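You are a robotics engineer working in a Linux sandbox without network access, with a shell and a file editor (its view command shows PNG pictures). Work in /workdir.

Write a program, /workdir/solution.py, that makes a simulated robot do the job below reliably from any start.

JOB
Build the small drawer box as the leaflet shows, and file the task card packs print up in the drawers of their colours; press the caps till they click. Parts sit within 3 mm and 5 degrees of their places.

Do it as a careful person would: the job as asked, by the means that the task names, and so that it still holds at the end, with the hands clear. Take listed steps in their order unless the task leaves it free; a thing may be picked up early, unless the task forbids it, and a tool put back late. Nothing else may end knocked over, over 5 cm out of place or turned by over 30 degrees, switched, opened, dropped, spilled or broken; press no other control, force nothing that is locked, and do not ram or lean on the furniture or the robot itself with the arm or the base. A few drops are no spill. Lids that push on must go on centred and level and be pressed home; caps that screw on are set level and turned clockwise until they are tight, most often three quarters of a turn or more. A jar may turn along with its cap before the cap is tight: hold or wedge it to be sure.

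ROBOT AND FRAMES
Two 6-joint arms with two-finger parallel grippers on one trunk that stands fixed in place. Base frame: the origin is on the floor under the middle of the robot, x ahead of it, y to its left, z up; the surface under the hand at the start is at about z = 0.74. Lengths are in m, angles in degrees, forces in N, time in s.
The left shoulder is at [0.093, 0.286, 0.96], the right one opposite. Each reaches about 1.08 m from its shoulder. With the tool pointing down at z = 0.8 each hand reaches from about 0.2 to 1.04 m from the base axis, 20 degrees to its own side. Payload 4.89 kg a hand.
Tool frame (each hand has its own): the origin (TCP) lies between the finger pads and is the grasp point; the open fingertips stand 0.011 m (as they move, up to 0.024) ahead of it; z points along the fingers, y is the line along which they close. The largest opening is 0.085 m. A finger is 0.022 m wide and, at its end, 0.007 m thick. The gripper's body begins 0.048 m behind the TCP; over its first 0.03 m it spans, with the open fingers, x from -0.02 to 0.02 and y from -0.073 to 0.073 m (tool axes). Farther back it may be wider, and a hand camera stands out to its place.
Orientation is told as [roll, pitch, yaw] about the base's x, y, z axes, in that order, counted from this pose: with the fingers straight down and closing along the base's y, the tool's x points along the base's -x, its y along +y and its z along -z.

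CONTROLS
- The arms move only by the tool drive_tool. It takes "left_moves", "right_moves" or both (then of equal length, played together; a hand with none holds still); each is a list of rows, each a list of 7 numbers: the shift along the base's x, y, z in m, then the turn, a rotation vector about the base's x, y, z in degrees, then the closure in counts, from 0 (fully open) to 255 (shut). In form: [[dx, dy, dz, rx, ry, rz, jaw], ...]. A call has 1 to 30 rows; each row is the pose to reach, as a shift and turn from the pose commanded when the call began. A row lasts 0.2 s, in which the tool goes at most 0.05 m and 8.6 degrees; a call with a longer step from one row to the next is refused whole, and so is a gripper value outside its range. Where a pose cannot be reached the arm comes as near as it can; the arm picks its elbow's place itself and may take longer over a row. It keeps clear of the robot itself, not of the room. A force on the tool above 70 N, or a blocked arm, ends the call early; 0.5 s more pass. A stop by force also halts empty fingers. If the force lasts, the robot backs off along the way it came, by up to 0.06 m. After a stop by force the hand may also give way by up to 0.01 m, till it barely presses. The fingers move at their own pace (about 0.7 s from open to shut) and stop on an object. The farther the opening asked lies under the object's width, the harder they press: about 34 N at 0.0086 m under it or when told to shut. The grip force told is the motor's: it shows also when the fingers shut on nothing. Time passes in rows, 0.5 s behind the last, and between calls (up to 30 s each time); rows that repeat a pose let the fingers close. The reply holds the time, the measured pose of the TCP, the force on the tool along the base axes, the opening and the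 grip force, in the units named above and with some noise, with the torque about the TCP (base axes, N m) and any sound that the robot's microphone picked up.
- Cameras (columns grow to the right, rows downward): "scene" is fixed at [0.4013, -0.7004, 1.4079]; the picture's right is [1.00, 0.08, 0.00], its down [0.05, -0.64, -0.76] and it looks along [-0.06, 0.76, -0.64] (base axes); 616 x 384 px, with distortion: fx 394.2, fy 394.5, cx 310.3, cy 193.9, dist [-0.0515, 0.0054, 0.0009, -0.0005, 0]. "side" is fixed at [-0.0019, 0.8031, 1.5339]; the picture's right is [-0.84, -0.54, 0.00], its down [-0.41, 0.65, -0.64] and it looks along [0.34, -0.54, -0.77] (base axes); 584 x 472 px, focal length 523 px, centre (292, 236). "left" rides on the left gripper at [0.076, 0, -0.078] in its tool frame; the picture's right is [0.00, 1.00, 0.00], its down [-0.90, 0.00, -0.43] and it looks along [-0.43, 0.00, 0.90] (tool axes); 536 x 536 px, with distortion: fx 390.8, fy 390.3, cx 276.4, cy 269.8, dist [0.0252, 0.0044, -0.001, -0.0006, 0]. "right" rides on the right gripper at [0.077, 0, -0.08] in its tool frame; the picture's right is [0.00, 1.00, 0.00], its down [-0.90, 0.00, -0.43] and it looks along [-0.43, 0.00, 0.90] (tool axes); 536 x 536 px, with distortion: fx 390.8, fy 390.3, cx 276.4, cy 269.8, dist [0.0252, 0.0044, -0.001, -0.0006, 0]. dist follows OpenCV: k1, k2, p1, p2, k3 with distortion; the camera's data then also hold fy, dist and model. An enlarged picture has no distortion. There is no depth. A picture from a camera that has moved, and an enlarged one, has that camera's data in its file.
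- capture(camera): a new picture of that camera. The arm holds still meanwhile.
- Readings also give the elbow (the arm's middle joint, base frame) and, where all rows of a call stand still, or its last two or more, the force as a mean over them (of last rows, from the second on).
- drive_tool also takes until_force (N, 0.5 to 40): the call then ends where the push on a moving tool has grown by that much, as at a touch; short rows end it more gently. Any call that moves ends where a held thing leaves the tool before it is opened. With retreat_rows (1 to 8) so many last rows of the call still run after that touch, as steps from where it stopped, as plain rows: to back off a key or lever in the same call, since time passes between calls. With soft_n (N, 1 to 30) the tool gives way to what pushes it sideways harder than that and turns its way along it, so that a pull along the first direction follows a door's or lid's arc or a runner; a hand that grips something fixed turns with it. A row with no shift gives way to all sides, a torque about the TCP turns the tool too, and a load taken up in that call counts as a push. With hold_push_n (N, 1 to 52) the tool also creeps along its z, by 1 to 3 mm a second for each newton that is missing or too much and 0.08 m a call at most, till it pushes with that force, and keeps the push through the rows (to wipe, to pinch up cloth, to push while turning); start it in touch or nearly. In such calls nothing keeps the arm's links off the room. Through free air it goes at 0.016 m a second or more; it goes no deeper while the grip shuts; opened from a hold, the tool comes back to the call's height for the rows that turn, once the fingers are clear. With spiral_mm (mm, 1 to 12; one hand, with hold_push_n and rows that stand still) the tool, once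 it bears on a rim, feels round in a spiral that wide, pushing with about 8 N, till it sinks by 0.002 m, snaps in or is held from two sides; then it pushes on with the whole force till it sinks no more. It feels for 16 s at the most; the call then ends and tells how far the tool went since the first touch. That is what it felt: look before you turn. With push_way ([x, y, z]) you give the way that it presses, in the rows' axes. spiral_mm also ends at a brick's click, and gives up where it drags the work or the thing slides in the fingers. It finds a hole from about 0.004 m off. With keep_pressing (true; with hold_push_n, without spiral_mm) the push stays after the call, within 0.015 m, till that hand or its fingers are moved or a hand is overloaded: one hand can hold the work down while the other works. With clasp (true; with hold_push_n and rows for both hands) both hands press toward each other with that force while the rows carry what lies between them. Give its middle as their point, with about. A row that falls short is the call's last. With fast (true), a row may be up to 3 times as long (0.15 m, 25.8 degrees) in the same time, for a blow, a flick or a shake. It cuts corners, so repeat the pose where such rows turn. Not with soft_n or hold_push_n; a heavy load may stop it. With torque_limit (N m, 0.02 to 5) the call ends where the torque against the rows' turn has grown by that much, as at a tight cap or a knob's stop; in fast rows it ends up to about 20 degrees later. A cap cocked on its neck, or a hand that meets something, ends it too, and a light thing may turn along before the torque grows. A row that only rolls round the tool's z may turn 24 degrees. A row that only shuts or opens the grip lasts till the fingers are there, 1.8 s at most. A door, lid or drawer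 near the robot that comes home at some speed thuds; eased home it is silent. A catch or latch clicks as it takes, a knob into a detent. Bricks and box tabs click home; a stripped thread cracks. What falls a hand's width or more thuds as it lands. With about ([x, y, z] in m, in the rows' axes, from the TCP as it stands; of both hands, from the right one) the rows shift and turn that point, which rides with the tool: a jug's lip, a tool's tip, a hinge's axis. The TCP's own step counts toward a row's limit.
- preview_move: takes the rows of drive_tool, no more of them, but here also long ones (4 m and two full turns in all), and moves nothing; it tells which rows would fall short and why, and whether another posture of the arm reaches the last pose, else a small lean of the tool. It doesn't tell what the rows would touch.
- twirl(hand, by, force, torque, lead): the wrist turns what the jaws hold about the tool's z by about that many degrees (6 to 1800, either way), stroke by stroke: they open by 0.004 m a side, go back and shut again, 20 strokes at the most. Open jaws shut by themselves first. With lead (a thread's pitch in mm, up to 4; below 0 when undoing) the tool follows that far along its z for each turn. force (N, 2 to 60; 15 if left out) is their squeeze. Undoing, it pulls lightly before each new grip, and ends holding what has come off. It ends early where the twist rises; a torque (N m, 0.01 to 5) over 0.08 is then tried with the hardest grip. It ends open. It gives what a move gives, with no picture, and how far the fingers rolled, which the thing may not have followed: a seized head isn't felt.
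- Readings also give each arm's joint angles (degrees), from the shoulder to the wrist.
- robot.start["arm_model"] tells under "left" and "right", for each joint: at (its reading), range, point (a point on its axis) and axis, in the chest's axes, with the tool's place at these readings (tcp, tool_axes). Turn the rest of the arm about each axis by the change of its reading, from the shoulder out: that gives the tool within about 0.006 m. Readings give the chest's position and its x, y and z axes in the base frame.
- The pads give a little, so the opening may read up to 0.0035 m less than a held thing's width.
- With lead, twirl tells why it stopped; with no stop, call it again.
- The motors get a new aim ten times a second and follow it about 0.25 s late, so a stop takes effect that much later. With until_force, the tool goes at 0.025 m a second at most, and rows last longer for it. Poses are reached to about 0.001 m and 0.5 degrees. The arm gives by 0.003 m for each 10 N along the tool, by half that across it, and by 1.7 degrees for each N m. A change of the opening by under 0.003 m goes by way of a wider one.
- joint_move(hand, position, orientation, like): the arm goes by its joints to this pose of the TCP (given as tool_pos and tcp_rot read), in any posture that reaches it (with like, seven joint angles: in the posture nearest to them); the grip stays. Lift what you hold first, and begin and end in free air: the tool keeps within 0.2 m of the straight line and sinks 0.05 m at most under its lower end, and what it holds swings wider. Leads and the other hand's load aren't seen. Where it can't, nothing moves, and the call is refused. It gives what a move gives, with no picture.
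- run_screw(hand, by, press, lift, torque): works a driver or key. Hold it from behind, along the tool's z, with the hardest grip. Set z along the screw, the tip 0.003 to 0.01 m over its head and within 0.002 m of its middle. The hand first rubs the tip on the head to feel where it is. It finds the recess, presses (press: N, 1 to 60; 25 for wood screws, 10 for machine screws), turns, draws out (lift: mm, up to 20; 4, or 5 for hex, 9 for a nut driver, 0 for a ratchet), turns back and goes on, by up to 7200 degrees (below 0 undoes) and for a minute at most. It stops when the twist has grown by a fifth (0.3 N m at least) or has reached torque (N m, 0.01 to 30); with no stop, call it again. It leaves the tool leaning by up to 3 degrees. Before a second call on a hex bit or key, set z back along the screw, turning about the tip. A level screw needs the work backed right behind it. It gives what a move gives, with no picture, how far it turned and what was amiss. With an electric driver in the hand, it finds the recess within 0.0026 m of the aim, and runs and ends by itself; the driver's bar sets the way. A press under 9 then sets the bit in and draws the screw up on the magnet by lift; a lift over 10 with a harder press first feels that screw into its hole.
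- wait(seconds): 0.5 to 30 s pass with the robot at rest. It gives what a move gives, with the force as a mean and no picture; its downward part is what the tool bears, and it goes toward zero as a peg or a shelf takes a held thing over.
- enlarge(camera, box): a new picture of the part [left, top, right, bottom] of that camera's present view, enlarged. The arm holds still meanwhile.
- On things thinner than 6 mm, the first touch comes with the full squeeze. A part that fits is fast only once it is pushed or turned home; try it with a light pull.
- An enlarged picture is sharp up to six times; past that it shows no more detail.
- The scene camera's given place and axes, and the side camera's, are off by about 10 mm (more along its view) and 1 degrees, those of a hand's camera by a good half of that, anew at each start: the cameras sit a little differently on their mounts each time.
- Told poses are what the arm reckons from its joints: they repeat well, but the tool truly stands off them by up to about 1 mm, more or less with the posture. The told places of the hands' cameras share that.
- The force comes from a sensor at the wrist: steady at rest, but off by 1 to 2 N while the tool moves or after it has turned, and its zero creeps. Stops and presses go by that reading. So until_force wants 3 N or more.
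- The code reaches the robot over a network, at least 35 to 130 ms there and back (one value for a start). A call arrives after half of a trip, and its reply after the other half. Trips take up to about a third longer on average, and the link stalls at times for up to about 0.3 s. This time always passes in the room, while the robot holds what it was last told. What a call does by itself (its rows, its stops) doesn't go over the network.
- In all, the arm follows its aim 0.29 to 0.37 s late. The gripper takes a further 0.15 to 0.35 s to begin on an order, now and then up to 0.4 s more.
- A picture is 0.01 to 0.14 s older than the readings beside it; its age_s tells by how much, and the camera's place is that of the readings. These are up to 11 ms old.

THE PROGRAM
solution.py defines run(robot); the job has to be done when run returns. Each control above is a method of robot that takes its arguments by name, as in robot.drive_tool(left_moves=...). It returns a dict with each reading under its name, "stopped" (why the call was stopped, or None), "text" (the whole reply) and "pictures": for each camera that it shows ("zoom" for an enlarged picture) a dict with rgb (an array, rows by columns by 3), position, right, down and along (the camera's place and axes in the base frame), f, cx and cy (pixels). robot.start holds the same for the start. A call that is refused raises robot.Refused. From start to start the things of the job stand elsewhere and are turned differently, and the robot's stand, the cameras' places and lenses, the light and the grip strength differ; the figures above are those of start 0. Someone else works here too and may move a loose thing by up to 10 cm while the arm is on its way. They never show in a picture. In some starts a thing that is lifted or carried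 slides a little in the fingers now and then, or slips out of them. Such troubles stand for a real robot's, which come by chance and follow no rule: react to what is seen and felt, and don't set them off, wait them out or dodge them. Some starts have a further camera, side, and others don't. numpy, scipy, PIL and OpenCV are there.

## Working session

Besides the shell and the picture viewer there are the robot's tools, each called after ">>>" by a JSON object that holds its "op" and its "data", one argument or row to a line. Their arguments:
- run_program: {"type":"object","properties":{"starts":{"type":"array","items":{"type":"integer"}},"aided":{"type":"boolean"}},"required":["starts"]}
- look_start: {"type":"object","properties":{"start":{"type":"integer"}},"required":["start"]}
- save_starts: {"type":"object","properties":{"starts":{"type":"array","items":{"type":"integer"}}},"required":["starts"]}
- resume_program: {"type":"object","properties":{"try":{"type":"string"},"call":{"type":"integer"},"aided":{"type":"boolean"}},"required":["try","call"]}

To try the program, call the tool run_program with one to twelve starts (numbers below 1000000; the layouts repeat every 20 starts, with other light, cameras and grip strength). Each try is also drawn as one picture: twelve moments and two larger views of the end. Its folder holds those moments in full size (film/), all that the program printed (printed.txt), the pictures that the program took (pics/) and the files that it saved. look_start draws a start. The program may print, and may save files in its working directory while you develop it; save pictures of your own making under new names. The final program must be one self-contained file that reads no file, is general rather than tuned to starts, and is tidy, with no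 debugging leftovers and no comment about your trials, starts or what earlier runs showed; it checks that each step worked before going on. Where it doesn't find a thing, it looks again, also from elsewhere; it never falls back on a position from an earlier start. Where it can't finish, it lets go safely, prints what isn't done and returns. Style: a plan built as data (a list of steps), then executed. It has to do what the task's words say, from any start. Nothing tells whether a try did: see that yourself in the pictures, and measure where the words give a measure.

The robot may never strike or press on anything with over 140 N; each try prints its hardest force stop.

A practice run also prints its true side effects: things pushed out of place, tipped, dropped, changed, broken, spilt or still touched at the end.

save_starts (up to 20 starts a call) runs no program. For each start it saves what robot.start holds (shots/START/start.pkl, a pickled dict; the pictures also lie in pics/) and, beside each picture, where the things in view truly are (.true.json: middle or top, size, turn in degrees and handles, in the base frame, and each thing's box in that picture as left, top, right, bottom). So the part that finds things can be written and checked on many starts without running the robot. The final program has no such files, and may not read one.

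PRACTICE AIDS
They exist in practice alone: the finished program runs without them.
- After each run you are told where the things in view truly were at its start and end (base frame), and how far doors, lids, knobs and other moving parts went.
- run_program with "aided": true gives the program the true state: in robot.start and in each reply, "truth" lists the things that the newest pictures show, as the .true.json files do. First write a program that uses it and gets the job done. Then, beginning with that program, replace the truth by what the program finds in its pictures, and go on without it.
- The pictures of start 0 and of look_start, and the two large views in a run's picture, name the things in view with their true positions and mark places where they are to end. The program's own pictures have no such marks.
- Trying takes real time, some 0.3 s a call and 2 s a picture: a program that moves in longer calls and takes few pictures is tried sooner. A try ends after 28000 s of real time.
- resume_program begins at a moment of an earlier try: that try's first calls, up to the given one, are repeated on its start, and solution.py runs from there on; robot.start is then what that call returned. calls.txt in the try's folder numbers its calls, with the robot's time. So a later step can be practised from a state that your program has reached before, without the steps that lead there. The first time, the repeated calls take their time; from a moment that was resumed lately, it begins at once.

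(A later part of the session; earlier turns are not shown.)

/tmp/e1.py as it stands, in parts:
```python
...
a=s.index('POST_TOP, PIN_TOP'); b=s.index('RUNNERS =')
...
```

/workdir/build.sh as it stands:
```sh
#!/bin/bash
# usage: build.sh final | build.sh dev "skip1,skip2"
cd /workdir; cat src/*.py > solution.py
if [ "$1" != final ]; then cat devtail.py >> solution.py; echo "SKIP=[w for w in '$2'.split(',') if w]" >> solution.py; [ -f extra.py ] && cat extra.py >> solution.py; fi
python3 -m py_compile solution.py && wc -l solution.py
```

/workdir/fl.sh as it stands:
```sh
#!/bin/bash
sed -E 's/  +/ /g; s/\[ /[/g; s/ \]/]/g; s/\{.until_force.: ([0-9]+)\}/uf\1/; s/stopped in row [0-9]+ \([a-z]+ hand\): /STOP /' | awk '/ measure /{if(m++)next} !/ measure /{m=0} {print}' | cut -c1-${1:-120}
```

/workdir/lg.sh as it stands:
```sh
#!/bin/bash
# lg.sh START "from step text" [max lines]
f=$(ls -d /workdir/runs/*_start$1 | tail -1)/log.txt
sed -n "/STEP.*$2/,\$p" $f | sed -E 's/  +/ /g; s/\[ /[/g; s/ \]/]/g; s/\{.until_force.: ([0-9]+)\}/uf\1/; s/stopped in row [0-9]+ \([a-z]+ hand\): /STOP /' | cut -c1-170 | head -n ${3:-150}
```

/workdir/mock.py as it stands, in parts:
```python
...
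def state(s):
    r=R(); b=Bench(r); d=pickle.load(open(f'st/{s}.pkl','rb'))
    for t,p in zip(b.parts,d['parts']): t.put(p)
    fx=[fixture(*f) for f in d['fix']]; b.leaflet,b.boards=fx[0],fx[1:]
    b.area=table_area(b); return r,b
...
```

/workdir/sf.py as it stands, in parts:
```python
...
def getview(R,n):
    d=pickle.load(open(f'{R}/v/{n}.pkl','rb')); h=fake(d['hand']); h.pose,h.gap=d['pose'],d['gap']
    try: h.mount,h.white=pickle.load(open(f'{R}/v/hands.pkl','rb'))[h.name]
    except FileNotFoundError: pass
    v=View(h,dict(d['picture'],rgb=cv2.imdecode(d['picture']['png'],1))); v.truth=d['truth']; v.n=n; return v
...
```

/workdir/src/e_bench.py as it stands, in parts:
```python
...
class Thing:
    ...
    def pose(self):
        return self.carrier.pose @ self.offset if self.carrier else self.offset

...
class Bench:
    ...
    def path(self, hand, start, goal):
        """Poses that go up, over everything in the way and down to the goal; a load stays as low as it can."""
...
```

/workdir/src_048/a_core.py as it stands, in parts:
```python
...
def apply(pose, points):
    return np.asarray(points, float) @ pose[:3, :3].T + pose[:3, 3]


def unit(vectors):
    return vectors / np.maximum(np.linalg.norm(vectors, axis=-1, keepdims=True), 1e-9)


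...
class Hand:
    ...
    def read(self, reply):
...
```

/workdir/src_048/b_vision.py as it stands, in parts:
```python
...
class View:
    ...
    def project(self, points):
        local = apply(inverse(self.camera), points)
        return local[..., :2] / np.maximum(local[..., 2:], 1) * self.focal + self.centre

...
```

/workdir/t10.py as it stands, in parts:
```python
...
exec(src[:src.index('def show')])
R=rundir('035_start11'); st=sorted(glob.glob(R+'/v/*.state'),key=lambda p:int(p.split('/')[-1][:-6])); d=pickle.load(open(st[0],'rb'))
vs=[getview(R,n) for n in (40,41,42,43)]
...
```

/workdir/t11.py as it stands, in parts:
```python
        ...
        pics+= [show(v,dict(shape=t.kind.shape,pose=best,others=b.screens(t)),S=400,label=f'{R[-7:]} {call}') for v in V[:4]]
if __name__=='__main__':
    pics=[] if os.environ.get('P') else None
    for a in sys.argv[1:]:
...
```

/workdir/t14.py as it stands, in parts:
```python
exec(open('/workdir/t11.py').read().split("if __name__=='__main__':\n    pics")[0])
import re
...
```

>>> {"op": "run_program", "data": {
  "starts": [560,561,562,563,564,565,566,567,568,569],
  "aided": true
}}

```text
start 560: the program ran to its end; ended at 1549 s after 893 calls; force stops 0; side effects: none; picture: runs/048_start560/film.png
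truly, at the start (base frame, m): drawer box frame middle [0.466, 0.11, 0.818], turned -79.0 degrees; side panel middle [0.485, -0.024, 0.81], turned -90.0 degrees; side panel middle [0.485, -0.104, 0.81], turned -90.0 degrees; back panel middle [0.485, -0.062, 0.81], turned -90.0 degrees; green card drawer middle [0.459, 0.341, 0.76], turned -52.0 degrees; green task card pack middle [0.36, -0.317, 0.752], turned -93.0 degrees; green task card pack middle [0.317, -0.106, 0.755], turned -67.0 degrees; yellow card drawer middle [0.26, 0.545, 0.76], turned 12.0 degrees; yellow task card pack middle [0.275, -0.031, 0.755], turned -92.0 degrees; yellow task card pack middle [0.37, -0.259, 0.755], turned -88.0 degrees; pink card drawer middle [0.416, 0.48, 0.76], turned -90.0 degrees; pink task card pack middle [0.248, -0.242, 0.755], turned -159.0 degrees; pink task card pack middle [0.295, 0.045, 0.752], turned 127.0 degrees; blue card drawer middle [0.289, 0.359, 0.76], turned 86.0 degrees; blue task card pack middle [0.243, 0.19, 0.749], turned 143.0 degrees; blue task card pack middle [0.37, -0.183, 0.755], turned -88.0 degrees
truly, at the end (base frame, m): drawer box frame middle [0.423, 0.151, 0.818], turned -91.0 degrees; side panel middle [0.423, 0.097, 0.816], turned 89.0 degrees; side panel middle [0.425, 0.206, 0.816], turned -91.0 degrees; back panel middle [0.472, 0.151, 0.816], turned 179.0 degrees; green card drawer middle [0.416, 0.151, 0.766], turned -91.0 degrees; green task card pack middle [0.424, 0.126, 0.765], turned -91.0 degrees; green task card pack middle [0.425, 0.177, 0.765], turned -90.0 degrees; yellow card drawer middle [0.415, 0.152, 0.799], turned -91.0 degrees; yellow task card pack middle [0.423, 0.177, 0.798], turned -90.0 degrees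; yellow task card pack middle [0.423, 0.126, 0.798], turned -91.0 degrees; pink card drawer middle [0.415, 0.151, 0.832], turned -91.0 degrees; pink task card pack middle [0.423, 0.125, 0.831], turned -91.0 degrees; blue card drawer middle [0.416, 0.152, 0.865], turned -91.0 degrees; blue task card pack middle [0.425, 0.177, 0.864], turned -92.0 degrees; blue task card pack middle [0.425, 0.126, 0.864], turned -91.0 degrees; box top middle [0.423, 0.152, 0.896], turned -91.0 degrees
While trying to slide in the back panel: the back panel sticks in its grooves.
The box is built and the packs are filed.

start 561: the program ran to its end; ended at 1291 s after 788 calls; force stops 0; side effects: none; picture: runs/048_start561/film.png
truly, at the start (base frame, m): drawer box frame middle [0.417, -0.002, 0.818], turned -32.0 degrees; side panel middle [0.485, -0.174, 0.81], turned -90.0 degrees; side panel middle [0.485, -0.254, 0.81], turned -90.0 degrees; back panel middle [0.485, -0.212, 0.81], turned -90.0 degrees; green card drawer middle [0.416, 0.18, 0.76], turned -90.0 degrees; green task card pack middle [0.275, -0.333, 0.755], turned -92.0 degrees; green task card pack middle [0.28, -0.551, 0.749], turned 73.0 degrees; yellow card drawer middle [0.265, 0.37, 0.76], turned 123.0 degrees; yellow task card pack middle [0.261, 0.033, 0.749], turned -21.0 degrees; yellow task card pack middle [0.228, -0.23, 0.755], turned -87.0 degrees; pink card drawer middle [0.419, 0.399, 0.76], turned -96.0 degrees; pink task card pack middle [0.388, -0.31, 0.755], turned 81.0 degrees; pink task card pack middle [0.355, -0.129, 0.753], turned 100.0 degrees; blue card drawer middle [0.291, 0.18, 0.76], turned -90.0 degrees; blue task card pack middle [0.378, -0.485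, 0.752], turned 136.0 degrees; blue task card pack middle [0.242, -0.076, 0.749], turned -142.0 degrees
truly, at the end (base frame, m): drawer box frame middle [0.477, -0.002, 0.818], turned -90.0 degrees; side panel middle [0.478, 0.052, 0.816], turned -90.0 degrees; side panel middle [0.477, -0.057, 0.816], turned 90.0 degrees; back panel middle [0.525, -0.002, 0.816], turned 0.0 degrees; green card drawer middle [0.469, -0.002, 0.766], turned -90.0 degrees; green task card pack middle [0.478, 0.022, 0.765], turned -90.0 degrees; green task card pack middle [0.478, -0.028, 0.765], turned -91.0 degrees; yellow card drawer middle [0.469, -0.002, 0.799], turned -90.0 degrees; yellow task card pack middle [0.476, -0.028, 0.798], turned -91.0 degrees; yellow task card pack middle [0.476, 0.022, 0.798], turned -88.0 degrees; pink card drawer middle [0.469, -0.002, 0.832], turned -90.0 degrees; pink task card pack middle [0.476, -0.027, 0.831], turned -91.0 degrees; pink task card pack middle [0.477, 0.024, 0.831], turned -90.0 degrees; blue card drawer middle [0.469, -0.002, 0.865], turned -90.0 degrees; blue task card pack middle [0.477, 0.023, 0.864], turned -91.0 degrees; blue task card pack middle [0.477, -0.028, 0.864], turned -90.0 degrees
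The box is built and the packs are filed.

start 562: the program ran to its end; ended at 1381 s after 813 calls; force stops 0; side effects: none; picture: runs/048_start562/film.png
truly, at the start (base frame, m): drawer box frame middle [0.472, 0.088, 0.818], turned -77.0 degrees; side panel middle [0.485, -0.074, 0.81], turned -90.0 degrees; side panel middle [0.485, -0.154, 0.81], turned -90.0 degrees; back panel middle [0.485, -0.112, 0.81], turned -90.0 degrees; green card drawer middle [0.416, 0.28, 0.76], turned -90.0 degrees; green task card pack middle [0.266, 0.073, 0.749], turned 122.0 degrees; green task card pack middle [0.524, -0.25, 0.755], turned 38.0 degrees; yellow card drawer middle [0.455, 0.476, 0.76], turned 94.0 degrees; yellow task card pack middle [0.302, -0.012, 0.749], turned 77.0 degrees; yellow task card pack middle [0.232, -0.434, 0.749], turned 150.0 degrees; pink card drawer middle [0.663, 0.432, 0.754], turned 174.0 degrees; pink task card pack middle [0.211, -0.274, 0.753], turned 11.0 degrees; pink task card pack middle [0.271, -0.075, 0.755], turned -87.0 degrees; blue card drawer middle [0.271, 0.237, 0.76], turned -19.0 degrees; blue task card pack middle [0.266, -0.193, 0.755], turned 83.0 degrees; blue task card pack middle [0.423, -0.239, 0.755], turned -79.0 degrees
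truly, at the end (base frame, m): drawer box frame middle [0.492, 0.099, 0.818], turned -91.0 degrees; side panel middle [0.492, 0.045, 0.816], turned 89.0 degrees; side panel middle [0.494, 0.154, 0.816], turned -91.0 degrees; back panel middle [0.54, 0.098, 0.816], turned -1.0 degrees; green card drawer middle [0.484, 0.1, 0.766], turned -91.0 degrees; green task card pack middle [0.493, 0.125, 0.765], turned -90.0 degrees; green task card pack middle [0.494, 0.074, 0.765], turned -90.0 degrees; yellow card drawer middle [0.484, 0.099, 0.799], turned -91.0 degrees; yellow task card pack middle [0.491, 0.073, 0.798], turned -92.0 degrees; yellow task card pack middle [0.492, 0.124, 0.798], turned -90.0 degrees; pink card drawer middle [0.484, 0.1, 0.832], turned -91.0 degrees; pink task card pack middle [0.492, 0.124, 0.831], turned -89.0 degrees; pink task card pack middle [0.491, 0.074, 0.831], turned -91.0 degrees; blue card drawer middle [0.484, 0.1, 0.865], turned -91.0 degrees; blue task card pack middle [0.493, 0.074, 0.864], turned -91.0 degrees; blue task card pack middle [0.493, 0.125, 0.864], turned -92.0 degrees
The box is built and the packs are filed.

start 563: the program ran to its end; ended at 1402 s after 763 calls; force stops 0; side effects: none; picture: runs/048_start563/film.png
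truly, at the start (base frame, m): drawer box frame middle [0.508, 0.185, 0.818], turned -108.0 degrees; side panel middle [0.585, 0.026, 0.81], turned -90.0 degrees; side panel middle [0.585, -0.054, 0.81], turned -90.0 degrees; back panel middle [0.585, -0.012, 0.81], turned -90.0 degrees; green card drawer middle [0.684, 0.568, 0.757], turned 84.0 degrees; green task card pack middle [0.35, -0.135, 0.755], turned 102.0 degrees; green task card pack middle [0.375, 0.133, 0.749], turned 91.0 degrees; yellow card drawer middle [0.373, 0.578, 0.76], turned 143.0 degrees; yellow task card pack middle [0.32, 0.041, 0.754], turned 69.0 degrees; yellow task card pack middle [0.422, -0.298, 0.749], turned 106.0 degrees; pink card drawer middle [0.533, 0.577, 0.76], turned 52.0 degrees; pink task card pack middle [0.32, -0.21, 0.754], turned -1.0 degrees; pink task card pack middle [0.481, -0.083, 0.755], turned -11.0 degrees; blue card drawer middle [0.441, 0.359, 0.76], turned 21.0 degrees; blue task card pack middle [0.367, 0.207, 0.749], turned 59.0 degrees; blue task card pack middle [0.469, -0.209, 0.755], turned 61.0 degrees
truly, at the end (base frame, m): drawer box frame middle [0.603, 0.195, 0.818], turned -91.0 degrees; side panel middle [0.604, 0.249, 0.816], turned -90.0 degrees; side panel middle [0.603, 0.14, 0.816], turned 89.0 degrees; back panel middle [0.651, 0.194, 0.816], turned 180.0 degrees; green card drawer middle [0.596, 0.196, 0.766], turned -91.0 degrees; green task card pack middle [0.604, 0.221, 0.765], turned -91.0 degrees; green task card pack middle [0.604, 0.17, 0.765], turned -91.0 degrees; yellow card drawer middle [0.595, 0.195, 0.799], turned -91.0 degrees; yellow task card pack middle [0.602, 0.22, 0.798], turned -90.0 degrees; yellow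 task card pack middle [0.602, 0.17, 0.798], turned -91.0 degrees; pink card drawer middle [0.595, 0.194, 0.832], turned -91.0 degrees; pink task card pack middle [0.602, 0.22, 0.831], turned -90.0 degrees; pink task card pack middle [0.602, 0.169, 0.831], turned -92.0 degrees; blue card drawer middle [0.594, 0.195, 0.865], turned -91.0 degrees; blue task card pack middle [0.604, 0.169, 0.864], turned -92.0 degrees; blue task card pack middle [0.603, 0.22, 0.864], turned -91.0 degrees
The box is built and the packs are filed.

start 564: the program ran to its end; ended at 1593 s after 930 calls; force stops 0; side effects: none; picture: runs/048_start564/film.png
truly, at the start (base frame, m): drawer box frame middle [0.461, 0.18, 0.818], turned -90.0 degrees; side panel middle [0.485, 0.026, 0.81], turned -90.0 degrees; side panel middle [0.485, -0.054, 0.81], turned -90.0 degrees; back panel middle [0.485, -0.012, 0.81], turned -90.0 degrees; green card drawer middle [0.567, 0.484, 0.758], turned -71.0 degrees; green task card pack middle [0.252, -0.161, 0.755], turned 26.0 degrees; green task card pack middle [0.451, -0.221, 0.755], turned 167.0 degrees; yellow card drawer middle [0.32, 0.516, 0.76], turned -69.0 degrees; yellow task card pack middle [0.228, 0.013, 0.755], turned -126.0 degrees; yellow task card pack middle [0.371, -0.256, 0.754], turned 15.0 degrees; pink card drawer middle [0.278, 0.236, 0.757], turned -46.0 degrees; pink task card pack middle [0.259, -0.277, 0.752], turned -122.0 degrees; pink task card pack middle [0.37, 0.019, 0.755], turned -88.0 degrees; blue card drawer middle [0.291, 0.38, 0.76], turned -90.0 degrees; blue task card pack middle [0.419, -0.12, 0.755], turned 108.0 degrees; blue task card pack middle [0.272, 0.104, 0.749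], turned 137.0 degrees
truly, at the end (base frame, m): drawer box frame middle [0.475, 0.201, 0.818], turned -91.0 degrees; side panel middle [0.476, 0.256, 0.816], turned -91.0 degrees; side panel middle [0.474, 0.147, 0.816], turned 89.0 degrees; back panel middle [0.522, 0.2, 0.816], turned -1.0 degrees; green card drawer middle [0.466, 0.201, 0.766], turned -90.0 degrees; green task card pack middle [0.473, 0.226, 0.765], turned -89.0 degrees; green task card pack middle [0.475, 0.176, 0.765], turned -90.0 degrees; yellow card drawer middle [0.466, 0.201, 0.799], turned -91.0 degrees; yellow task card pack middle [0.474, 0.226, 0.798], turned -90.0 degrees; yellow task card pack middle [0.473, 0.176, 0.798], turned -91.0 degrees; pink card drawer middle [0.465, 0.201, 0.832], turned -91.0 degrees; pink task card pack middle [0.473, 0.176, 0.831], turned -91.0 degrees; pink task card pack middle [0.474, 0.227, 0.831], turned -90.0 degrees; blue card drawer middle [0.465, 0.201, 0.865], turned -91.0 degrees; blue task card pack middle [0.473, 0.176, 0.864], turned -92.0 degrees; blue task card pack middle [0.475, 0.226, 0.864], turned -90.0 degrees
While trying to start the green drawer on its runners: the blue pack lies otherwise than it seemed.
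The box is built and the packs are filed.

start 565: the program ran to its end; ended at 1307 s after 784 calls; force stops 0; side effects: none; picture: runs/048_start565/film.png
truly, at the start (base frame, m): drawer box frame middle [0.438, 0.086, 0.818], turned -53.0 degrees; side panel middle [0.527, -0.071, 0.81], turned -86.0 degrees; side panel middle [0.533, -0.151, 0.81], turned -86.0 degrees; back panel middle [0.53, -0.109, 0.81], turned -86.0 degrees; green card drawer middle [0.466, 0.28, 0.76], turned -90.0 degrees; green task card pack middle [0.436, -0.18, 0.755], turned -148.0 degrees; green task card pack middle [0.287, 0.046, 0.749], turned -129.0 degrees; yellow card drawer middle [0.32, 0.425, 0.76], turned -173.0 degrees; yellow task card pack middle [0.348, -0.079, 0.755], turned 41.0 degrees; yellow task card pack middle [0.45, -0.309, 0.755], turned -170.0 degrees; pink card drawer middle [0.466, 0.43, 0.76], turned -90.0 degrees; pink task card pack middle [0.363, -0.27, 0.755], turned 110.0 degrees; pink task card pack middle [0.595, 0.052, 0.749], turned 3.0 degrees; blue card drawer middle [0.341, 0.28, 0.76], turned -90.0 degrees; blue task card pack middle [0.258, -0.216, 0.752], turned 11.0 degrees; blue task card pack middle [0.372, -0.389, 0.752], turned 63.0 degrees
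truly, at the end (base frame, m): drawer box frame middle [0.511, 0.096, 0.818], turned -90.0 degrees; side panel middle [0.512, 0.15, 0.816], turned -90.0 degrees; side panel middle [0.512, 0.042, 0.816], turned 90.0 degrees; back panel middle [0.559, 0.096, 0.816], turned 0.0 degrees; green card drawer middle [0.503, 0.096, 0.766], turned -90.0 degrees; green task card pack middle [0.51, 0.071, 0.765], turned -90.0 degrees; green task card pack middle [0.512, 0.121, 0.765], turned -90.0 degrees; yellow card drawer middle [0.504, 0.096, 0.799], turned -90.0 degrees; yellow task card pack middle [0.511, 0.121, 0.798], turned -89.0 degrees; yellow task card pack middle [0.511, 0.07, 0.798], turned -90.0 degrees; pink card drawer middle [0.503, 0.096, 0.832], turned -90.0 degrees; pink task card pack middle [0.511, 0.121, 0.831], turned -89.0 degrees; pink task card pack middle [0.511, 0.071, 0.831], turned -91.0 degrees; blue card drawer middle [0.503, 0.096, 0.865], turned -90.0 degrees; blue task card pack middle [0.511, 0.071, 0.864], turned -90.0 degrees; blue task card pack middle [0.512, 0.122, 0.864], turned -91.0 degrees
The box is built and the packs are filed.

start 566: the program ran to its end; ended at 1509 s after 845 calls; force stops 0; side effects: none; picture: runs/048_start566/film.png
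truly, at the start (base frame, m): drawer box frame middle [0.484, 0.114, 0.818], turned 106.0 degrees; side panel middle [0.535, -0.024, 0.81], turned -90.0 degrees; side panel middle [0.535, -0.104, 0.81], turned -90.0 degrees; back panel middle [0.535, -0.062, 0.81], turned -90.0 degrees; green card drawer middle [0.604, 0.462, 0.759], turned -77.0 degrees; green task card pack middle [0.291, -0.199, 0.755], turned -49.0 degrees; green task card pack middle [0.443, -0.135, 0.755], turned 90.0 degrees; yellow card drawer middle [0.338, 0.562, 0.76], turned -92.0 degrees; yellow task card pack middle [0.339, -0.103, 0.755], turned -172.0 degrees; yellow task card pack middle [0.426, -0.35, 0.749], turned -178.0 degrees; pink card drawer middle [0.466, 0.48, 0.76], turned -90.0 degrees; pink task card pack middle [0.311, -0.296, 0.755], turned 27.0 degrees; pink task card pack middle [0.311, 0.105, 0.749], turned -36.0 degrees; blue card drawer middle [0.321, 0.409, 0.76], turned -67.0 degrees; blue task card pack middle [0.276, -0.103, 0.755], turned 7.0 degrees; blue task card pack middle [0.431, -0.217, 0.755], turned 161.0 degrees
truly, at the end (base frame, m): drawer box frame middle [0.504, 0.123, 0.818], turned -90.0 degrees; side panel middle [0.504, 0.177, 0.816], turned -90.0 degrees; side panel middle [0.504, 0.069, 0.816], turned 90.0 degrees; back panel middle [0.552, 0.123, 0.816], turned 0.0 degrees; green card drawer middle [0.496, 0.124, 0.766], turned -90.0 degrees; green task card pack middle [0.504, 0.148, 0.765], turned -90.0 degrees; green task card pack middle [0.505, 0.098, 0.765], turned -90.0 degrees; yellow card drawer middle [0.496, 0.124, 0.799], turned -90.0 degrees; yellow task card pack middle [0.503, 0.148, 0.798], turned -89.0 degrees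; yellow task card pack middle [0.504, 0.099, 0.798], turned -90.0 degrees; pink card drawer middle [0.497, 0.123, 0.832], turned -90.0 degrees; pink task card pack middle [0.503, 0.097, 0.831], turned -90.0 degrees; pink task card pack middle [0.503, 0.149, 0.831], turned -89.0 degrees; blue card drawer middle [0.495, 0.123, 0.865], turned -90.0 degrees; blue task card pack middle [0.505, 0.097, 0.864], turned -90.0 degrees; blue task card pack middle [0.503, 0.149, 0.864], turned -91.0 degrees
While trying to file green pack 2: the green drawer is not where it was.
The box is built and the packs are filed.

start 567: the program ran to its end; ended at 1371 s after 797 calls; force stops 0; side effects: none; picture: runs/048_start567/film.png
truly, at the start (base frame, m): drawer box frame middle [0.418, 0.149, 0.818], turned -91.0 degrees; side panel middle [0.485, -0.024, 0.81], turned -90.0 degrees; side panel middle [0.485, -0.104, 0.81], turned -90.0 degrees; back panel middle [0.485, -0.062, 0.81], turned -90.0 degrees; green card drawer middle [0.261, 0.19, 0.754], turned -91.0 degrees; green task card pack middle [0.24, -0.173, 0.755], turned 31.0 degrees; green task card pack middle [0.456, -0.391, 0.749], turned -59.0 degrees; yellow card drawer middle [0.269, 0.538, 0.76], turned 20.0 degrees; yellow task card pack middle [0.311, -0.039, 0.755], turned 35.0 degrees; yellow task card pack middle [0.298, -0.333, 0.752], turned -179.0 degrees; pink card drawer middle [0.434, 0.53, 0.76], turned -91.0 degrees; pink task card pack middle [0.221, -0.275, 0.754], turned -66.0 degrees; pink task card pack middle [0.517, -0.151, 0.755], turned -99.0 degrees; blue card drawer middle [0.253, 0.338, 0.76], turned 130.0 degrees; blue task card pack middle [0.268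, 0.073, 0.749], turned 162.0 degrees; blue task card pack middle [0.389, -0.231, 0.755], turned -77.0 degrees
truly, at the end (base frame, m): drawer box frame middle [0.496, 0.15, 0.818], turned -91.0 degrees; side panel middle [0.496, 0.096, 0.816], turned 89.0 degrees; side panel middle [0.497, 0.205, 0.816], turned -91.0 degrees; back panel middle [0.544, 0.15, 0.816], turned 0.0 degrees; green card drawer middle [0.488, 0.151, 0.766], turned -91.0 degrees; green task card pack middle [0.496, 0.125, 0.765], turned -91.0 degrees; green task card pack middle [0.497, 0.177, 0.765], turned -90.0 degrees; yellow card drawer middle [0.488, 0.15, 0.799], turned -90.0 degrees; yellow task card pack middle [0.495, 0.176, 0.798], turned -90.0 degrees; yellow task card pack middle [0.495, 0.125, 0.798], turned -92.0 degrees; pink card drawer middle [0.488, 0.15, 0.832], turned -91.0 degrees; pink task card pack middle [0.495, 0.124, 0.831], turned -91.0 degrees; pink task card pack middle [0.496, 0.175, 0.831], turned -90.0 degrees; blue card drawer middle [0.487, 0.151, 0.865], turned -91.0 degrees; blue task card pack middle [0.496, 0.176, 0.864], turned -91.0 degrees; blue task card pack middle [0.496, 0.125, 0.864], turned -91.0 degrees
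The box is built and the packs are filed.

start 568: the program ran to its end; ended at 1313 s after 779 calls; force stops 0; side effects: none; picture: runs/048_start568/film.png
truly, at the start (base frame, m): drawer box frame middle [0.631, 0.156, 0.818], turned 84.0 degrees; side panel middle [0.635, 0.026, 0.81], turned -90.0 degrees; side panel middle [0.635, -0.054, 0.81], turned -90.0 degrees; back panel middle [0.635, -0.012, 0.81], turned -90.0 degrees; green card drawer middle [0.566, 0.38, 0.76], turned -90.0 degrees; green task card pack middle [0.379, -0.063, 0.755], turned -84.0 degrees; green task card pack middle [0.463, 0.145, 0.749], turned 32.0 degrees; yellow card drawer middle [0.433, 0.579, 0.76], turned -113.0 degrees; yellow task card pack middle [0.483, -0.215, 0.755], turned 92.0 degrees; yellow task card pack middle [0.531, -0.054, 0.755], turned 100.0 degrees; pink card drawer middle [0.566, 0.53, 0.76], turned -90.0 degrees; pink task card pack middle [0.423, -0.341, 0.749], turned 87.0 degrees; pink task card pack middle [0.675, -0.106, 0.755], turned -107.0 degrees; blue card drawer middle [0.393, 0.426, 0.76], turned -101.0 degrees; blue task card pack middle [0.547, -0.319, 0.749], turned -81.0 degrees; blue task card pack middle [0.52, -0.133, 0.755], turned -88.0 degrees
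truly, at the end (base frame, m): drawer box frame middle [0.571, 0.178, 0.818], turned -90.0 degrees; side panel middle [0.571, 0.232, 0.816], turned -90.0 degrees; side panel middle [0.571, 0.124, 0.816], turned 90.0 degrees; back panel middle [0.618, 0.178, 0.816], turned 0.0 degrees; green card drawer middle [0.562, 0.178, 0.766], turned -90.0 degrees; green task card pack middle [0.569, 0.203, 0.765], turned -89.0 degrees; green task card pack middle [0.572, 0.153, 0.765], turned -91.0 degrees; yellow card drawer middle [0.562, 0.179, 0.799], turned -90.0 degrees; yellow task card pack middle [0.57, 0.153, 0.798], turned -92.0 degrees; yellow task card pack middle [0.569, 0.204, 0.798], turned -89.0 degrees; pink card drawer middle [0.562, 0.178, 0.832], turned -90.0 degrees; pink task card pack middle [0.57, 0.204, 0.831], turned -89.0 degrees; pink task card pack middle [0.57, 0.153, 0.831], turned -90.0 degrees; blue card drawer middle [0.562, 0.178, 0.865], turned -90.0 degrees; blue task card pack middle [0.57, 0.204, 0.864], turned -91.0 degrees; blue task card pack middle [0.57, 0.152, 0.864], turned -90.0 degrees
While trying to file pink pack 1: the pink pack is not where it was seen.
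The box is built and the packs are filed.

start 569: the program ran to its end; ended at 1261 s after 787 calls; force stops 0; side effects: none; picture: runs/048_start569/film.png
truly, at the start (base frame, m): drawer box frame middle [0.575, 0.025, 0.818], turned 3.0 degrees; side panel middle [0.585, -0.124, 0.81], turned -90.0 degrees; side panel middle [0.585, -0.204, 0.81], turned -90.0 degrees; back panel middle [0.585, -0.162, 0.81], turned -90.0 degrees; green card drawer middle [0.573, 0.176, 0.76], turned 154.0 degrees; green task card pack middle [0.388, -0.058, 0.752], turned 11.0 degrees; green task card pack middle [0.47, -0.22, 0.755], turned -133.0 degrees; yellow card drawer middle [0.391, 0.38, 0.76], turned -90.0 degrees; yellow task card pack middle [0.322, -0.142, 0.755], turned -74.0 degrees; yellow task card pack middle [0.434, -0.427, 0.752], turned 115.0 degrees; pink card drawer middle [0.516, 0.38, 0.76], turned -90.0 degrees; pink task card pack middle [0.348, -0.314, 0.755], turned -116.0 degrees; pink task card pack middle [0.47, -0.131, 0.755], turned -88.0 degrees; blue card drawer middle [0.359, 0.175, 0.76], turned -173.0 degrees; blue task card pack middle [0.45, -0.333, 0.755], turned 84.0 degrees; blue task card pack middle [0.753, -0.232, 0.749], turned -150.0 degrees
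truly, at the end (base frame, m): drawer box frame middle [0.496, 0.026, 0.818], turned -90.0 degrees; side panel middle [0.495, -0.028, 0.816], turned 90.0 degrees; side panel middle [0.496, 0.081, 0.816], turned -91.0 degrees; back panel middle [0.543, 0.026, 0.816], turned 0.0 degrees; green card drawer middle [0.488, 0.026, 0.766], turned -90.0 degrees; green task card pack middle [0.496, 0.052, 0.765], turned -91.0 degrees; green task card pack middle [0.496, 0.001, 0.765], turned -91.0 degrees; yellow card drawer middle [0.487, 0.027, 0.799], turned -91.0 degrees; yellow task card pack middle [0.494, 0.001, 0.798], turned -91.0 degrees; yellow task card pack middle [0.495, 0.052, 0.798], turned -90.0 degrees; pink card drawer middle [0.487, 0.026, 0.832], turned -90.0 degrees; pink task card pack middle [0.494, 0.0, 0.831], turned -90.0 degrees; pink task card pack middle [0.493, 0.052, 0.831], turned -89.0 degrees; blue card drawer middle [0.487, 0.027, 0.865], turned -90.0 degrees; blue task card pack middle [0.496, 0.001, 0.864], turned -90.0 degrees; blue task card pack middle [0.496, 0.052, 0.864], turned -90.0 degrees
While trying to file yellow pack 2: something slipped out of the right hand.
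The box is built and the packs are filed.
```

```bash
cd /workdir && ./lg.sh 560 "slide in the back" 60 | ./fl.sh 130 | head -48; grep -E "SEAT.*pink" runs/048_start560/log.txt; sed -n '/STEP file green pack 2/,/FAIL/p' runs/048_start566/log.txt | ./fl.sh 130 | head -16
```

```text
STEP slide in the back panel t=441 cpu=53 call=118
 #120 route l [290. 849.5 1079.2] F[-0.2 1.3 -1.2] g85.3 
 #124 route r [395.4 160.9 1040.4] F[0.3 -0.4 -0.4] g85.3 
 #127 route r [536.7 78.5 1040.] F[0.5 -1.5 -2.9] g85.3 
 fit273 sweep frame x1 s=0.95 n=2063 d=[0.3 -0.9 0.1 -0. -0.1 0.1] at [422.3 151.2 739.6]
 #131 route r [483.9 -63.9 928.] F[-0.4 -0.6 -0.3] g85.3 
 fit274 close_look back v[32] s=0.87 n=196 d=[0.4 -0. -0.1 0.1 -0.2 -0.1] at [483.8 -59.6 745.7]
 #133 approach r [483.9 -63.9 928.1] F[-0.2 -0.8 -0.1] g23.7 
 #134 approach r [484.1 -64.2 909.4] F[-0.4 0.5 -0.3] g23.7 uf10 
 #135 approach r [484.3 -63. 863.3] F[0.6 0.1 0.4] g23.7 uf8 
 fit275 stays back v[33] s=0.86 n=200 d=[-0.3 0.3 -0.9 -0. -0. 0.] at [484.2 -59.9 744.8]
 #137 take r [484.3 -63. 863.5] F[0.2 0.2 0.1] g3.6 
 #138 lift r [484.2 -63.1 892.8] F[0.4 -0.7 -0.6] g3.6 
 #140 route r [494.2 151.8 1029.1] F[-2.8 1.8 -0.4] g3.6 
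 fit276 measure back v[34, 35] s=0.77 n=186 d=[-0.2 0.1 -2.1 -0. 0. -0.2] at [494.1 152.4 909.8]
  SEAT start the pink drawer on its runners [  0.2 -57.7  76.    3.9  -0.1   0.2]
  SEAT file pink pack 1 [25.6  0.1  4.4 -0.   0.   0.6]
  SEAT file pink pack 2 [-25.7  -0.8   4.3  -0.    0.    0.7]
  SEAT centre pink pack 2 [-25.4  -0.1   4.4   0.   -0.    0.6]
  SEAT shut the pink drawer [ 0.6  0.2 77.6  0.1 -0.2  0.1]
STEP file green pack 2 t=733 cpu=72 call=263
 #266 route r [291.4 -198.5 837.6] F[-2.9 -0.4 -2.8] g85.1 
 #267 route r [291.5 -198.4 837.6] F[-2.9 -0.4 -2.7] g85.1 
 fit0 close_look id pack s=0.99 n=0 d=[0.1 0.1 -0.4 0.2 0.1 0.2] at [291.4 -198.5 745.6] tilt 0
 #269 approach r [291.5 -198.4 837.6] F[-3.3 -0.7 -2.5] g56.2 
 #270 approach r [291.5 -198.7 799.1] F[-0.1 0.5 0.7] g56.2 uf10 
 #271 approach r [291. -199.1 772.7] F[0.5 -0.3 -0.1] g56.2 uf8 
 fit309 stays pack v[60] s=0.97 n=182 d=[0.2 -0.3 -0.2 0. -0.1 -0.1] at [291.4 -198.9 745.8]
 #273 take r [291.1 -199.1 772.8] F[0.7 -0.4 0.2] g39.9 
 #274 lift r [291. -199. 802.4] F[0.3 -0.3 -1.4] g39.9 
 #276 route r [427.3 -101.4 813.1] F[0.2 -0.5 -0.7] g39.9 
 fit310 measure pack v[61] s=1.00 n=142 d=[-0. -0.2 -0.6 -0. 0.3 0.1] at [427.5 -101.2 785.9]
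 #278 lay_down r [427.8 -102.4 802.9] F[0.4 -0.2 -0.7] g39.9 
 #279 lay_down r [428.4 -102. 773.1] F[-0.8 -0.4 0.6] g39.9 uf5 STOP the force on the tool changed by as much as was asked; the 
 #280 release r [428.4 -102. 773.1] F[-0.6 -0.3 -0.4] g53.6 
 #281 rise r [427.3 -101.7 837.9] F[0.5 0. -0.7] g53.6 
```

View /workdir/runs/048_start560/film.png

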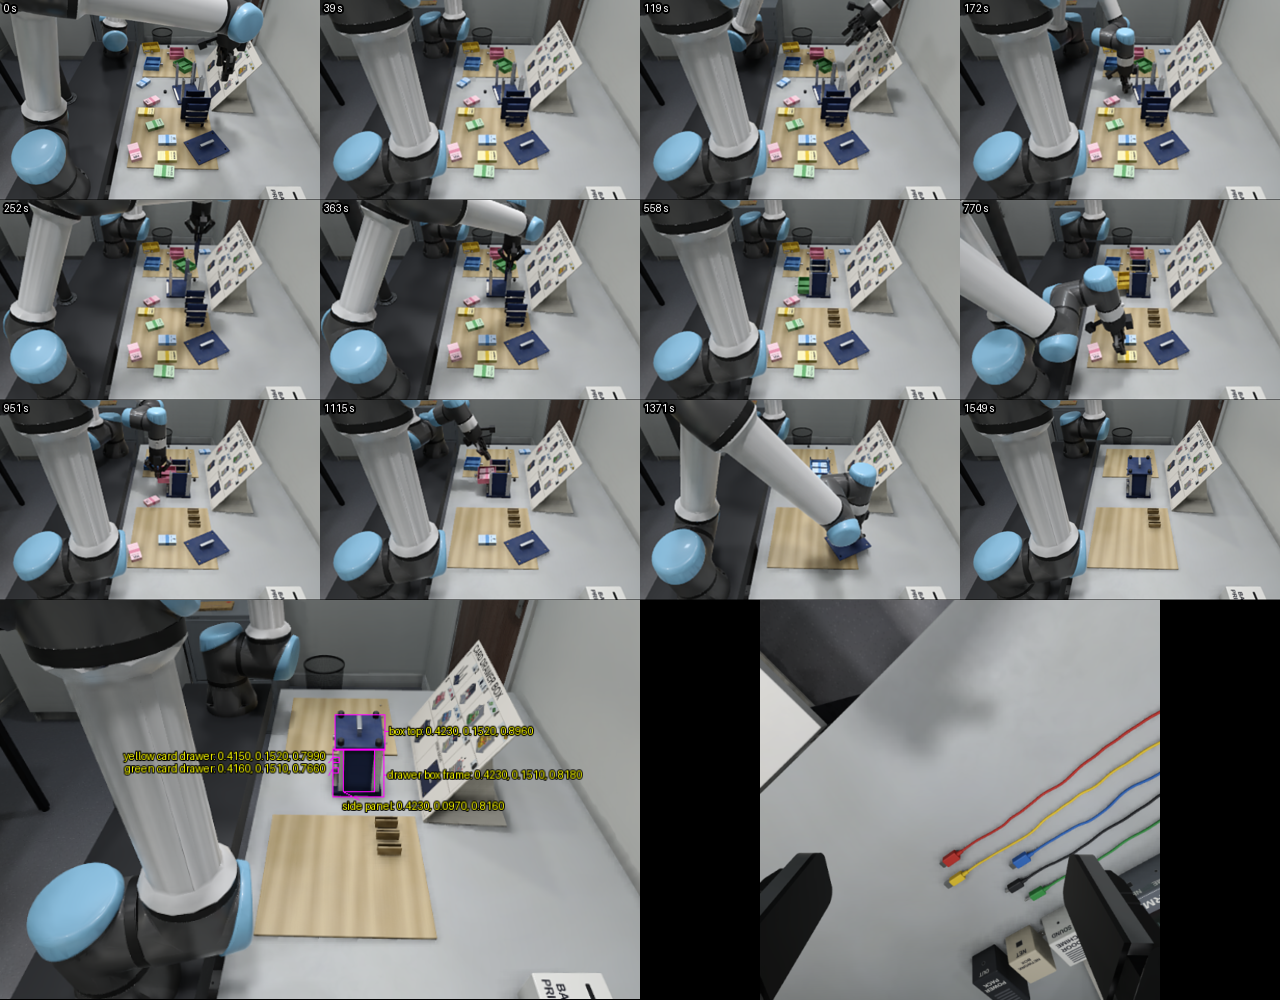

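```bash
cd /workdir && ./lg.sh 560 "slide in the back" 400 | grep -v measure | ./fl.sh 130 | sed -n 15,52p;  sed -n '/STEP file green pack 2/,/FAIL/p' runs/048_start566/log.txt | ./fl.sh 130 | grep -B5 FAIL | head
```

```text
 fit383 aim frame v[34] s=0.90 n=917 d=[-0.1 -0.1 -0.1 -0.1 -0. -0.] at [422.3 151.4 739.9]
 #143 fit_panel r [470. 152.3 1021.] F[-2.9 1.3 -0.3] g3.6 
 #144 feel_in r [469.9 151.9 1011.3] F[0.3 -0.5 -0.4] g3.6 uf10 
 #145 feel_in r [469.9 151.8 1005.] F[0. 0.1 0.] g3.6 uf8 
 #146 feel_in r [470.2 151.9 1000.4] F[0.8 0.7 -0.1] g3.6 uf8 
 #147 feel_in r [469.9 152.7 993.1] F[-0.3 -0.5 0.2] g3.6 uf5 STOP the force on the tool changed by as much as was asked; the 
 #148 feel_in r [471.1 152.7 1012.] F[1.1 0.9 -1.1] g3.6 uf10 
 #149 feel_in r [469.9 151.8 1004.6] F[-1.1 -0.7 -0.1] g3.6 uf8 
 #150 feel_in r [471. 151.8 999.5] F[0.5 -0.4 0.1] g3.6 uf8 
 #151 feel_in r [470.3 152.9 993.3] F[0.3 0.9 3.3] g3.6 uf5 
 #152 fit_panel r [470.2 153.2 976.7] F[0.2 1.9 0.8] g3.6 uf15 STOP the force on the tool changed by as much as was asked; the 
 #153 fit_panel r [470.2 152.9 976.4] F[-0.1 2.2 1.9] g3.6 uf6 STOP the force on the tool changed by as much as was asked; the 
 FAIL slide in the back panel : Setback('the back panel sticks in its grooves') ['fit_panel:1870']
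STEP free the hands t=524 cpu=64 call=153
 #155 route r [483.9 -64. 912.8] F[2.4 -0.2 0.3] g3.6 
 #156 route r [484. -63. 914.] F[2.7 -0.9 0.1] g3.6 
 #157 put_back r [484.6 -63.2 873.9] F[0.1 -0.1 0.9] g3.6 uf8 STOP the force on the tool changed by as much as was asked; the 
 #158 release r [484.4 -62.2 873.9] F[0.2 0.7 0.1] g18.1 
 #159 rise r [484.1 -64.5 939.] F[0.1 0.1 -0.4] g18.1 
 #160 rise r [484.1 -64.3 939.] F[0.1 0. -0.3] g85.3 
STEP find what has moved t=542 cpu=64 call=160
 #162 route r [452.5 -65.9 1074.5] F[0.3 0.5 -0.1] g85.3 
 #165 route r [635.5 -65.5 1040.] F[-0.1 -0.6 -1.9] g85.3 
 #168 route r [560.8 -184.4 1040.] F[2.3 -0.9 -2.] g85.3 
 #171 route r [468.9 -23.9 1074.8] F[1.8 -0.9 -0.2] g85.3 
 TRACE 2 v[36, 37, 38, 39] back panel
 fit384 refine id back panel s=0.90 n=864 d=[-1.7 -2.3 -15.8 -0.8 1.7 0.8] at [451.8 -59.2 746.] tilt 3
 TRACED back panel True at [451.7 -62.3 810.4] tilt 3 truth [([0.452, -0.063, 0.81], 3)]
STEP slide in the back panel t=560 cpu=67 call=172
 #176 route r [403. 172.7 1039.6] F[2.3 -1.5 0.1] g85.3 
 #179 route r [485. 32.1 1041.] F[2.2 -1. -2.2] g85.3 
 fit386 sweep frame x1 s=0.89 n=1931 d=[0.4 0.3 0.8 -0. -0.1 -0.2] at [422.8 151. 740.8]
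 #183 route r [462.1 -35.7 1039.8] F[-2.8 2. 0.5] g85.3 
 #184 route r [451.1 -68. 928.5] F[-3.9 1.9 0.3] g85.3 
 fit387 close_look back v[42] s=0.96 n=207 d=[0. 0. 0.2 -0.1 -0. 0.1] at [451.8 -59.2 746.1]
 #186 approach r [451.1 -68. 928.5] F[-3.7 1.8 0.2] g23.2 
 #187 approach r [452.1 -68.2 910.1] F[0.2 0.5 0.1] g23.2 uf10 
 #188 approach r [451.7 -65.2 862.9] F[-0.6 0.5 -0.1] g23.2 uf8 
 #292 take r [404.2 -123.2 775.9] F[-0.3 -0.2 -0.1] g39.9 
 #293 lift r [404.1 -123.2 805.6] F[0. 0. -0.9] g39.9 
 #295 route r [389.8 148.9 843.] F[-1.8 -0.2 -2.3] g39.9 
 fit320 measure pack v[65] s=0.98 n=140 d=[0.1 0.2 -0.2 0.3 0.2 -0.3] at [412. 148.7 805.]
 fit327 settle_flat drawer v[65] s=0.68 n=141 d=[-0.1 -1.2 -0.1 0. 0. -0.2] at [444.9 123.3 752.1]
 FAIL file green pack 2 : Setback('the green drawer is not where it was') ['file_pack:1947', 'lose:1463']
```

```bash
cd /workdir && cat > t15.py <<'EOF'
exec(open('/workdir/t11.py').read().split("if __name__=='__main__':\n    pics")[0])
import re,os
seen={}
for R in sorted(glob.glob('/workdir/runs/04[5-8]_*')):
    seen[int(R.split('start')[1])%20]=R
ims=[]
for k in sorted(seen):
    R=seen[k]; c=min(int(os.path.basename(p).split('.')[0]) for p in glob.glob(R+'/v/*.state')); b=state(R,c)
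    xs,ys=np.meshgrid(np.arange(-200,200,1.25),np.arange(320,0,-1.25)); P=apply(b.leaflet.pose,np.dstack([xs,ys,0*xs]))
    acc=np.zeros((*xs.shape,3)); W=np.zeros(xs.shape)
    for n in range(14):
        v=getview(R,n); px=np.float32(v.project(P)); w=cv2.remap(np.float32(v.open_area),px,None,cv2.INTER_NEAREST)*np.maximum(unit(v.eye-P)@b.leaflet.pose[:3,2],0)
        im=cv2.remap(np.float32(v.rgb),px,None,1); m=w>W; acc[m]=im[m]; W[m]=w[m]
    im=np.ascontiguousarray((255*(acc/255)**.7).astype('u1')[:,:,::-1]); cv2.putText(im,str(k),(4,16),0,.6,(0,0,255),2); ims.append(im)
while len(ims)%5: ims.append(0*ims[0])
cv2.imwrite('v/a.jpg',np.vstack([np.hstack(ims[i:i+5]) for i in range(0,len(ims),5)])); print(sorted(seen))
EOF
python3 t15.py
```

```text
[0, 1, 2, 3, 4, 5, 6, 7, 8, 9, 10, 11, 12, 13, 14, 15, 16, 17, 19]
```

View /workdir/v/a.jpg

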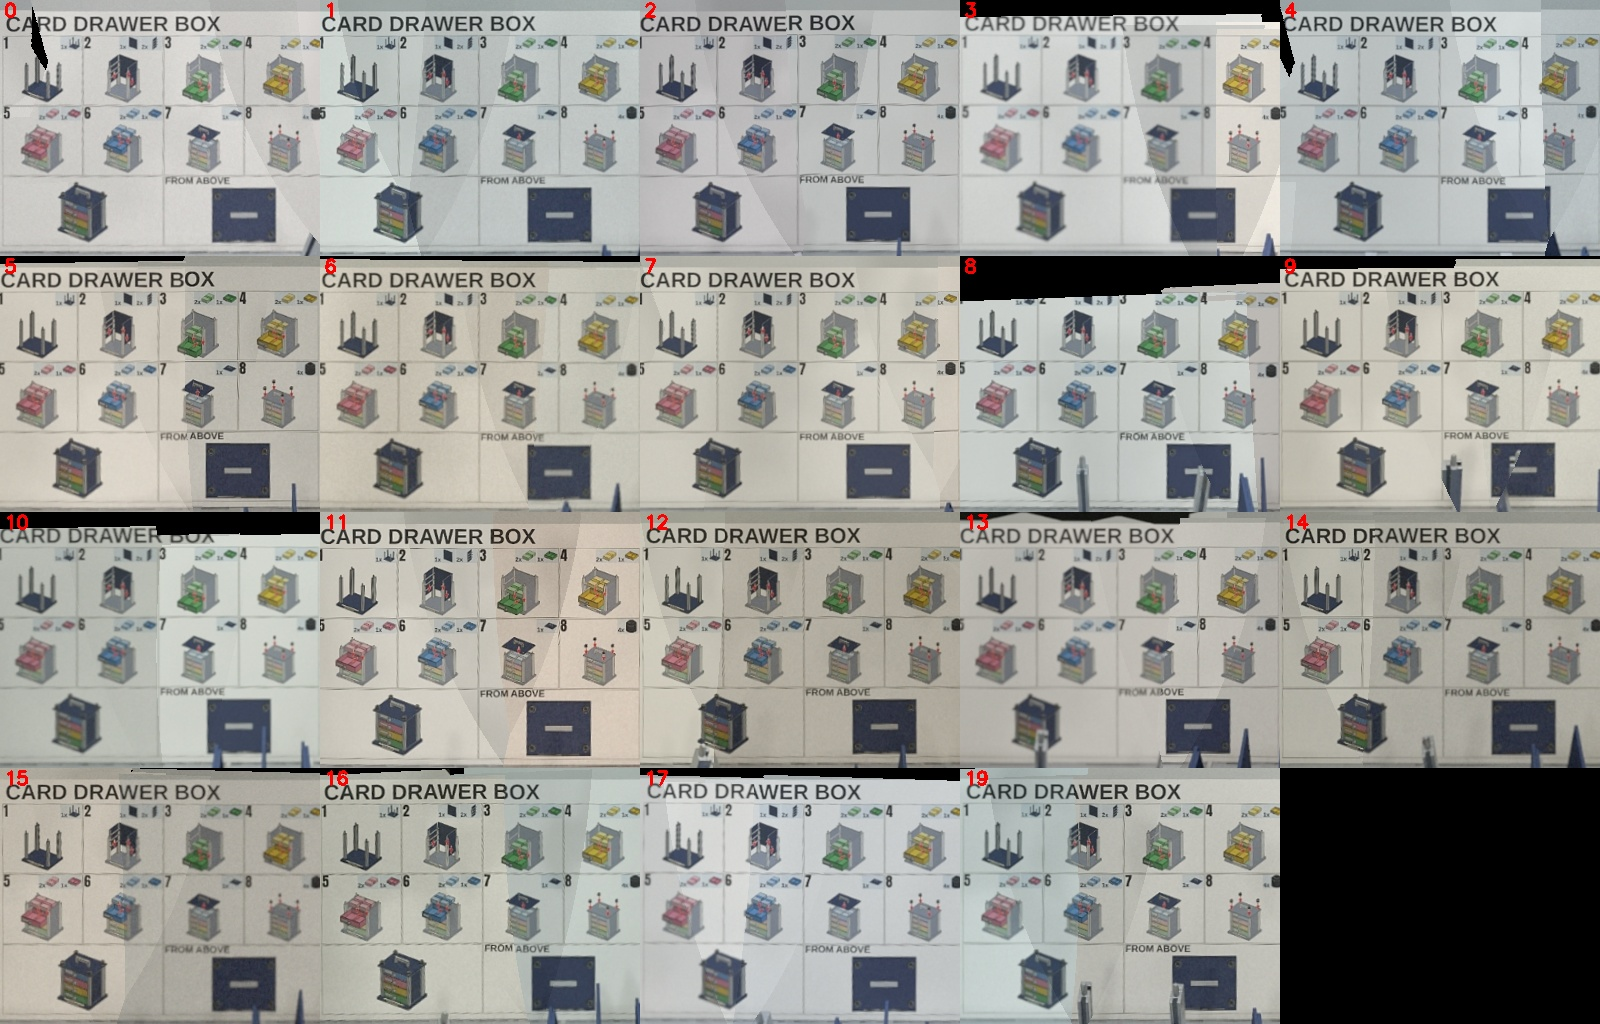

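```bash
cd /workdir && ./build.sh final && cp solution.py final_049.py && python3 -m pyflakes solution.py 2>&1 | head; awk 'length>140' solution.py | wc -l
```

```text
2149 solution.py
python3.13: No module named pyflakes
2
```

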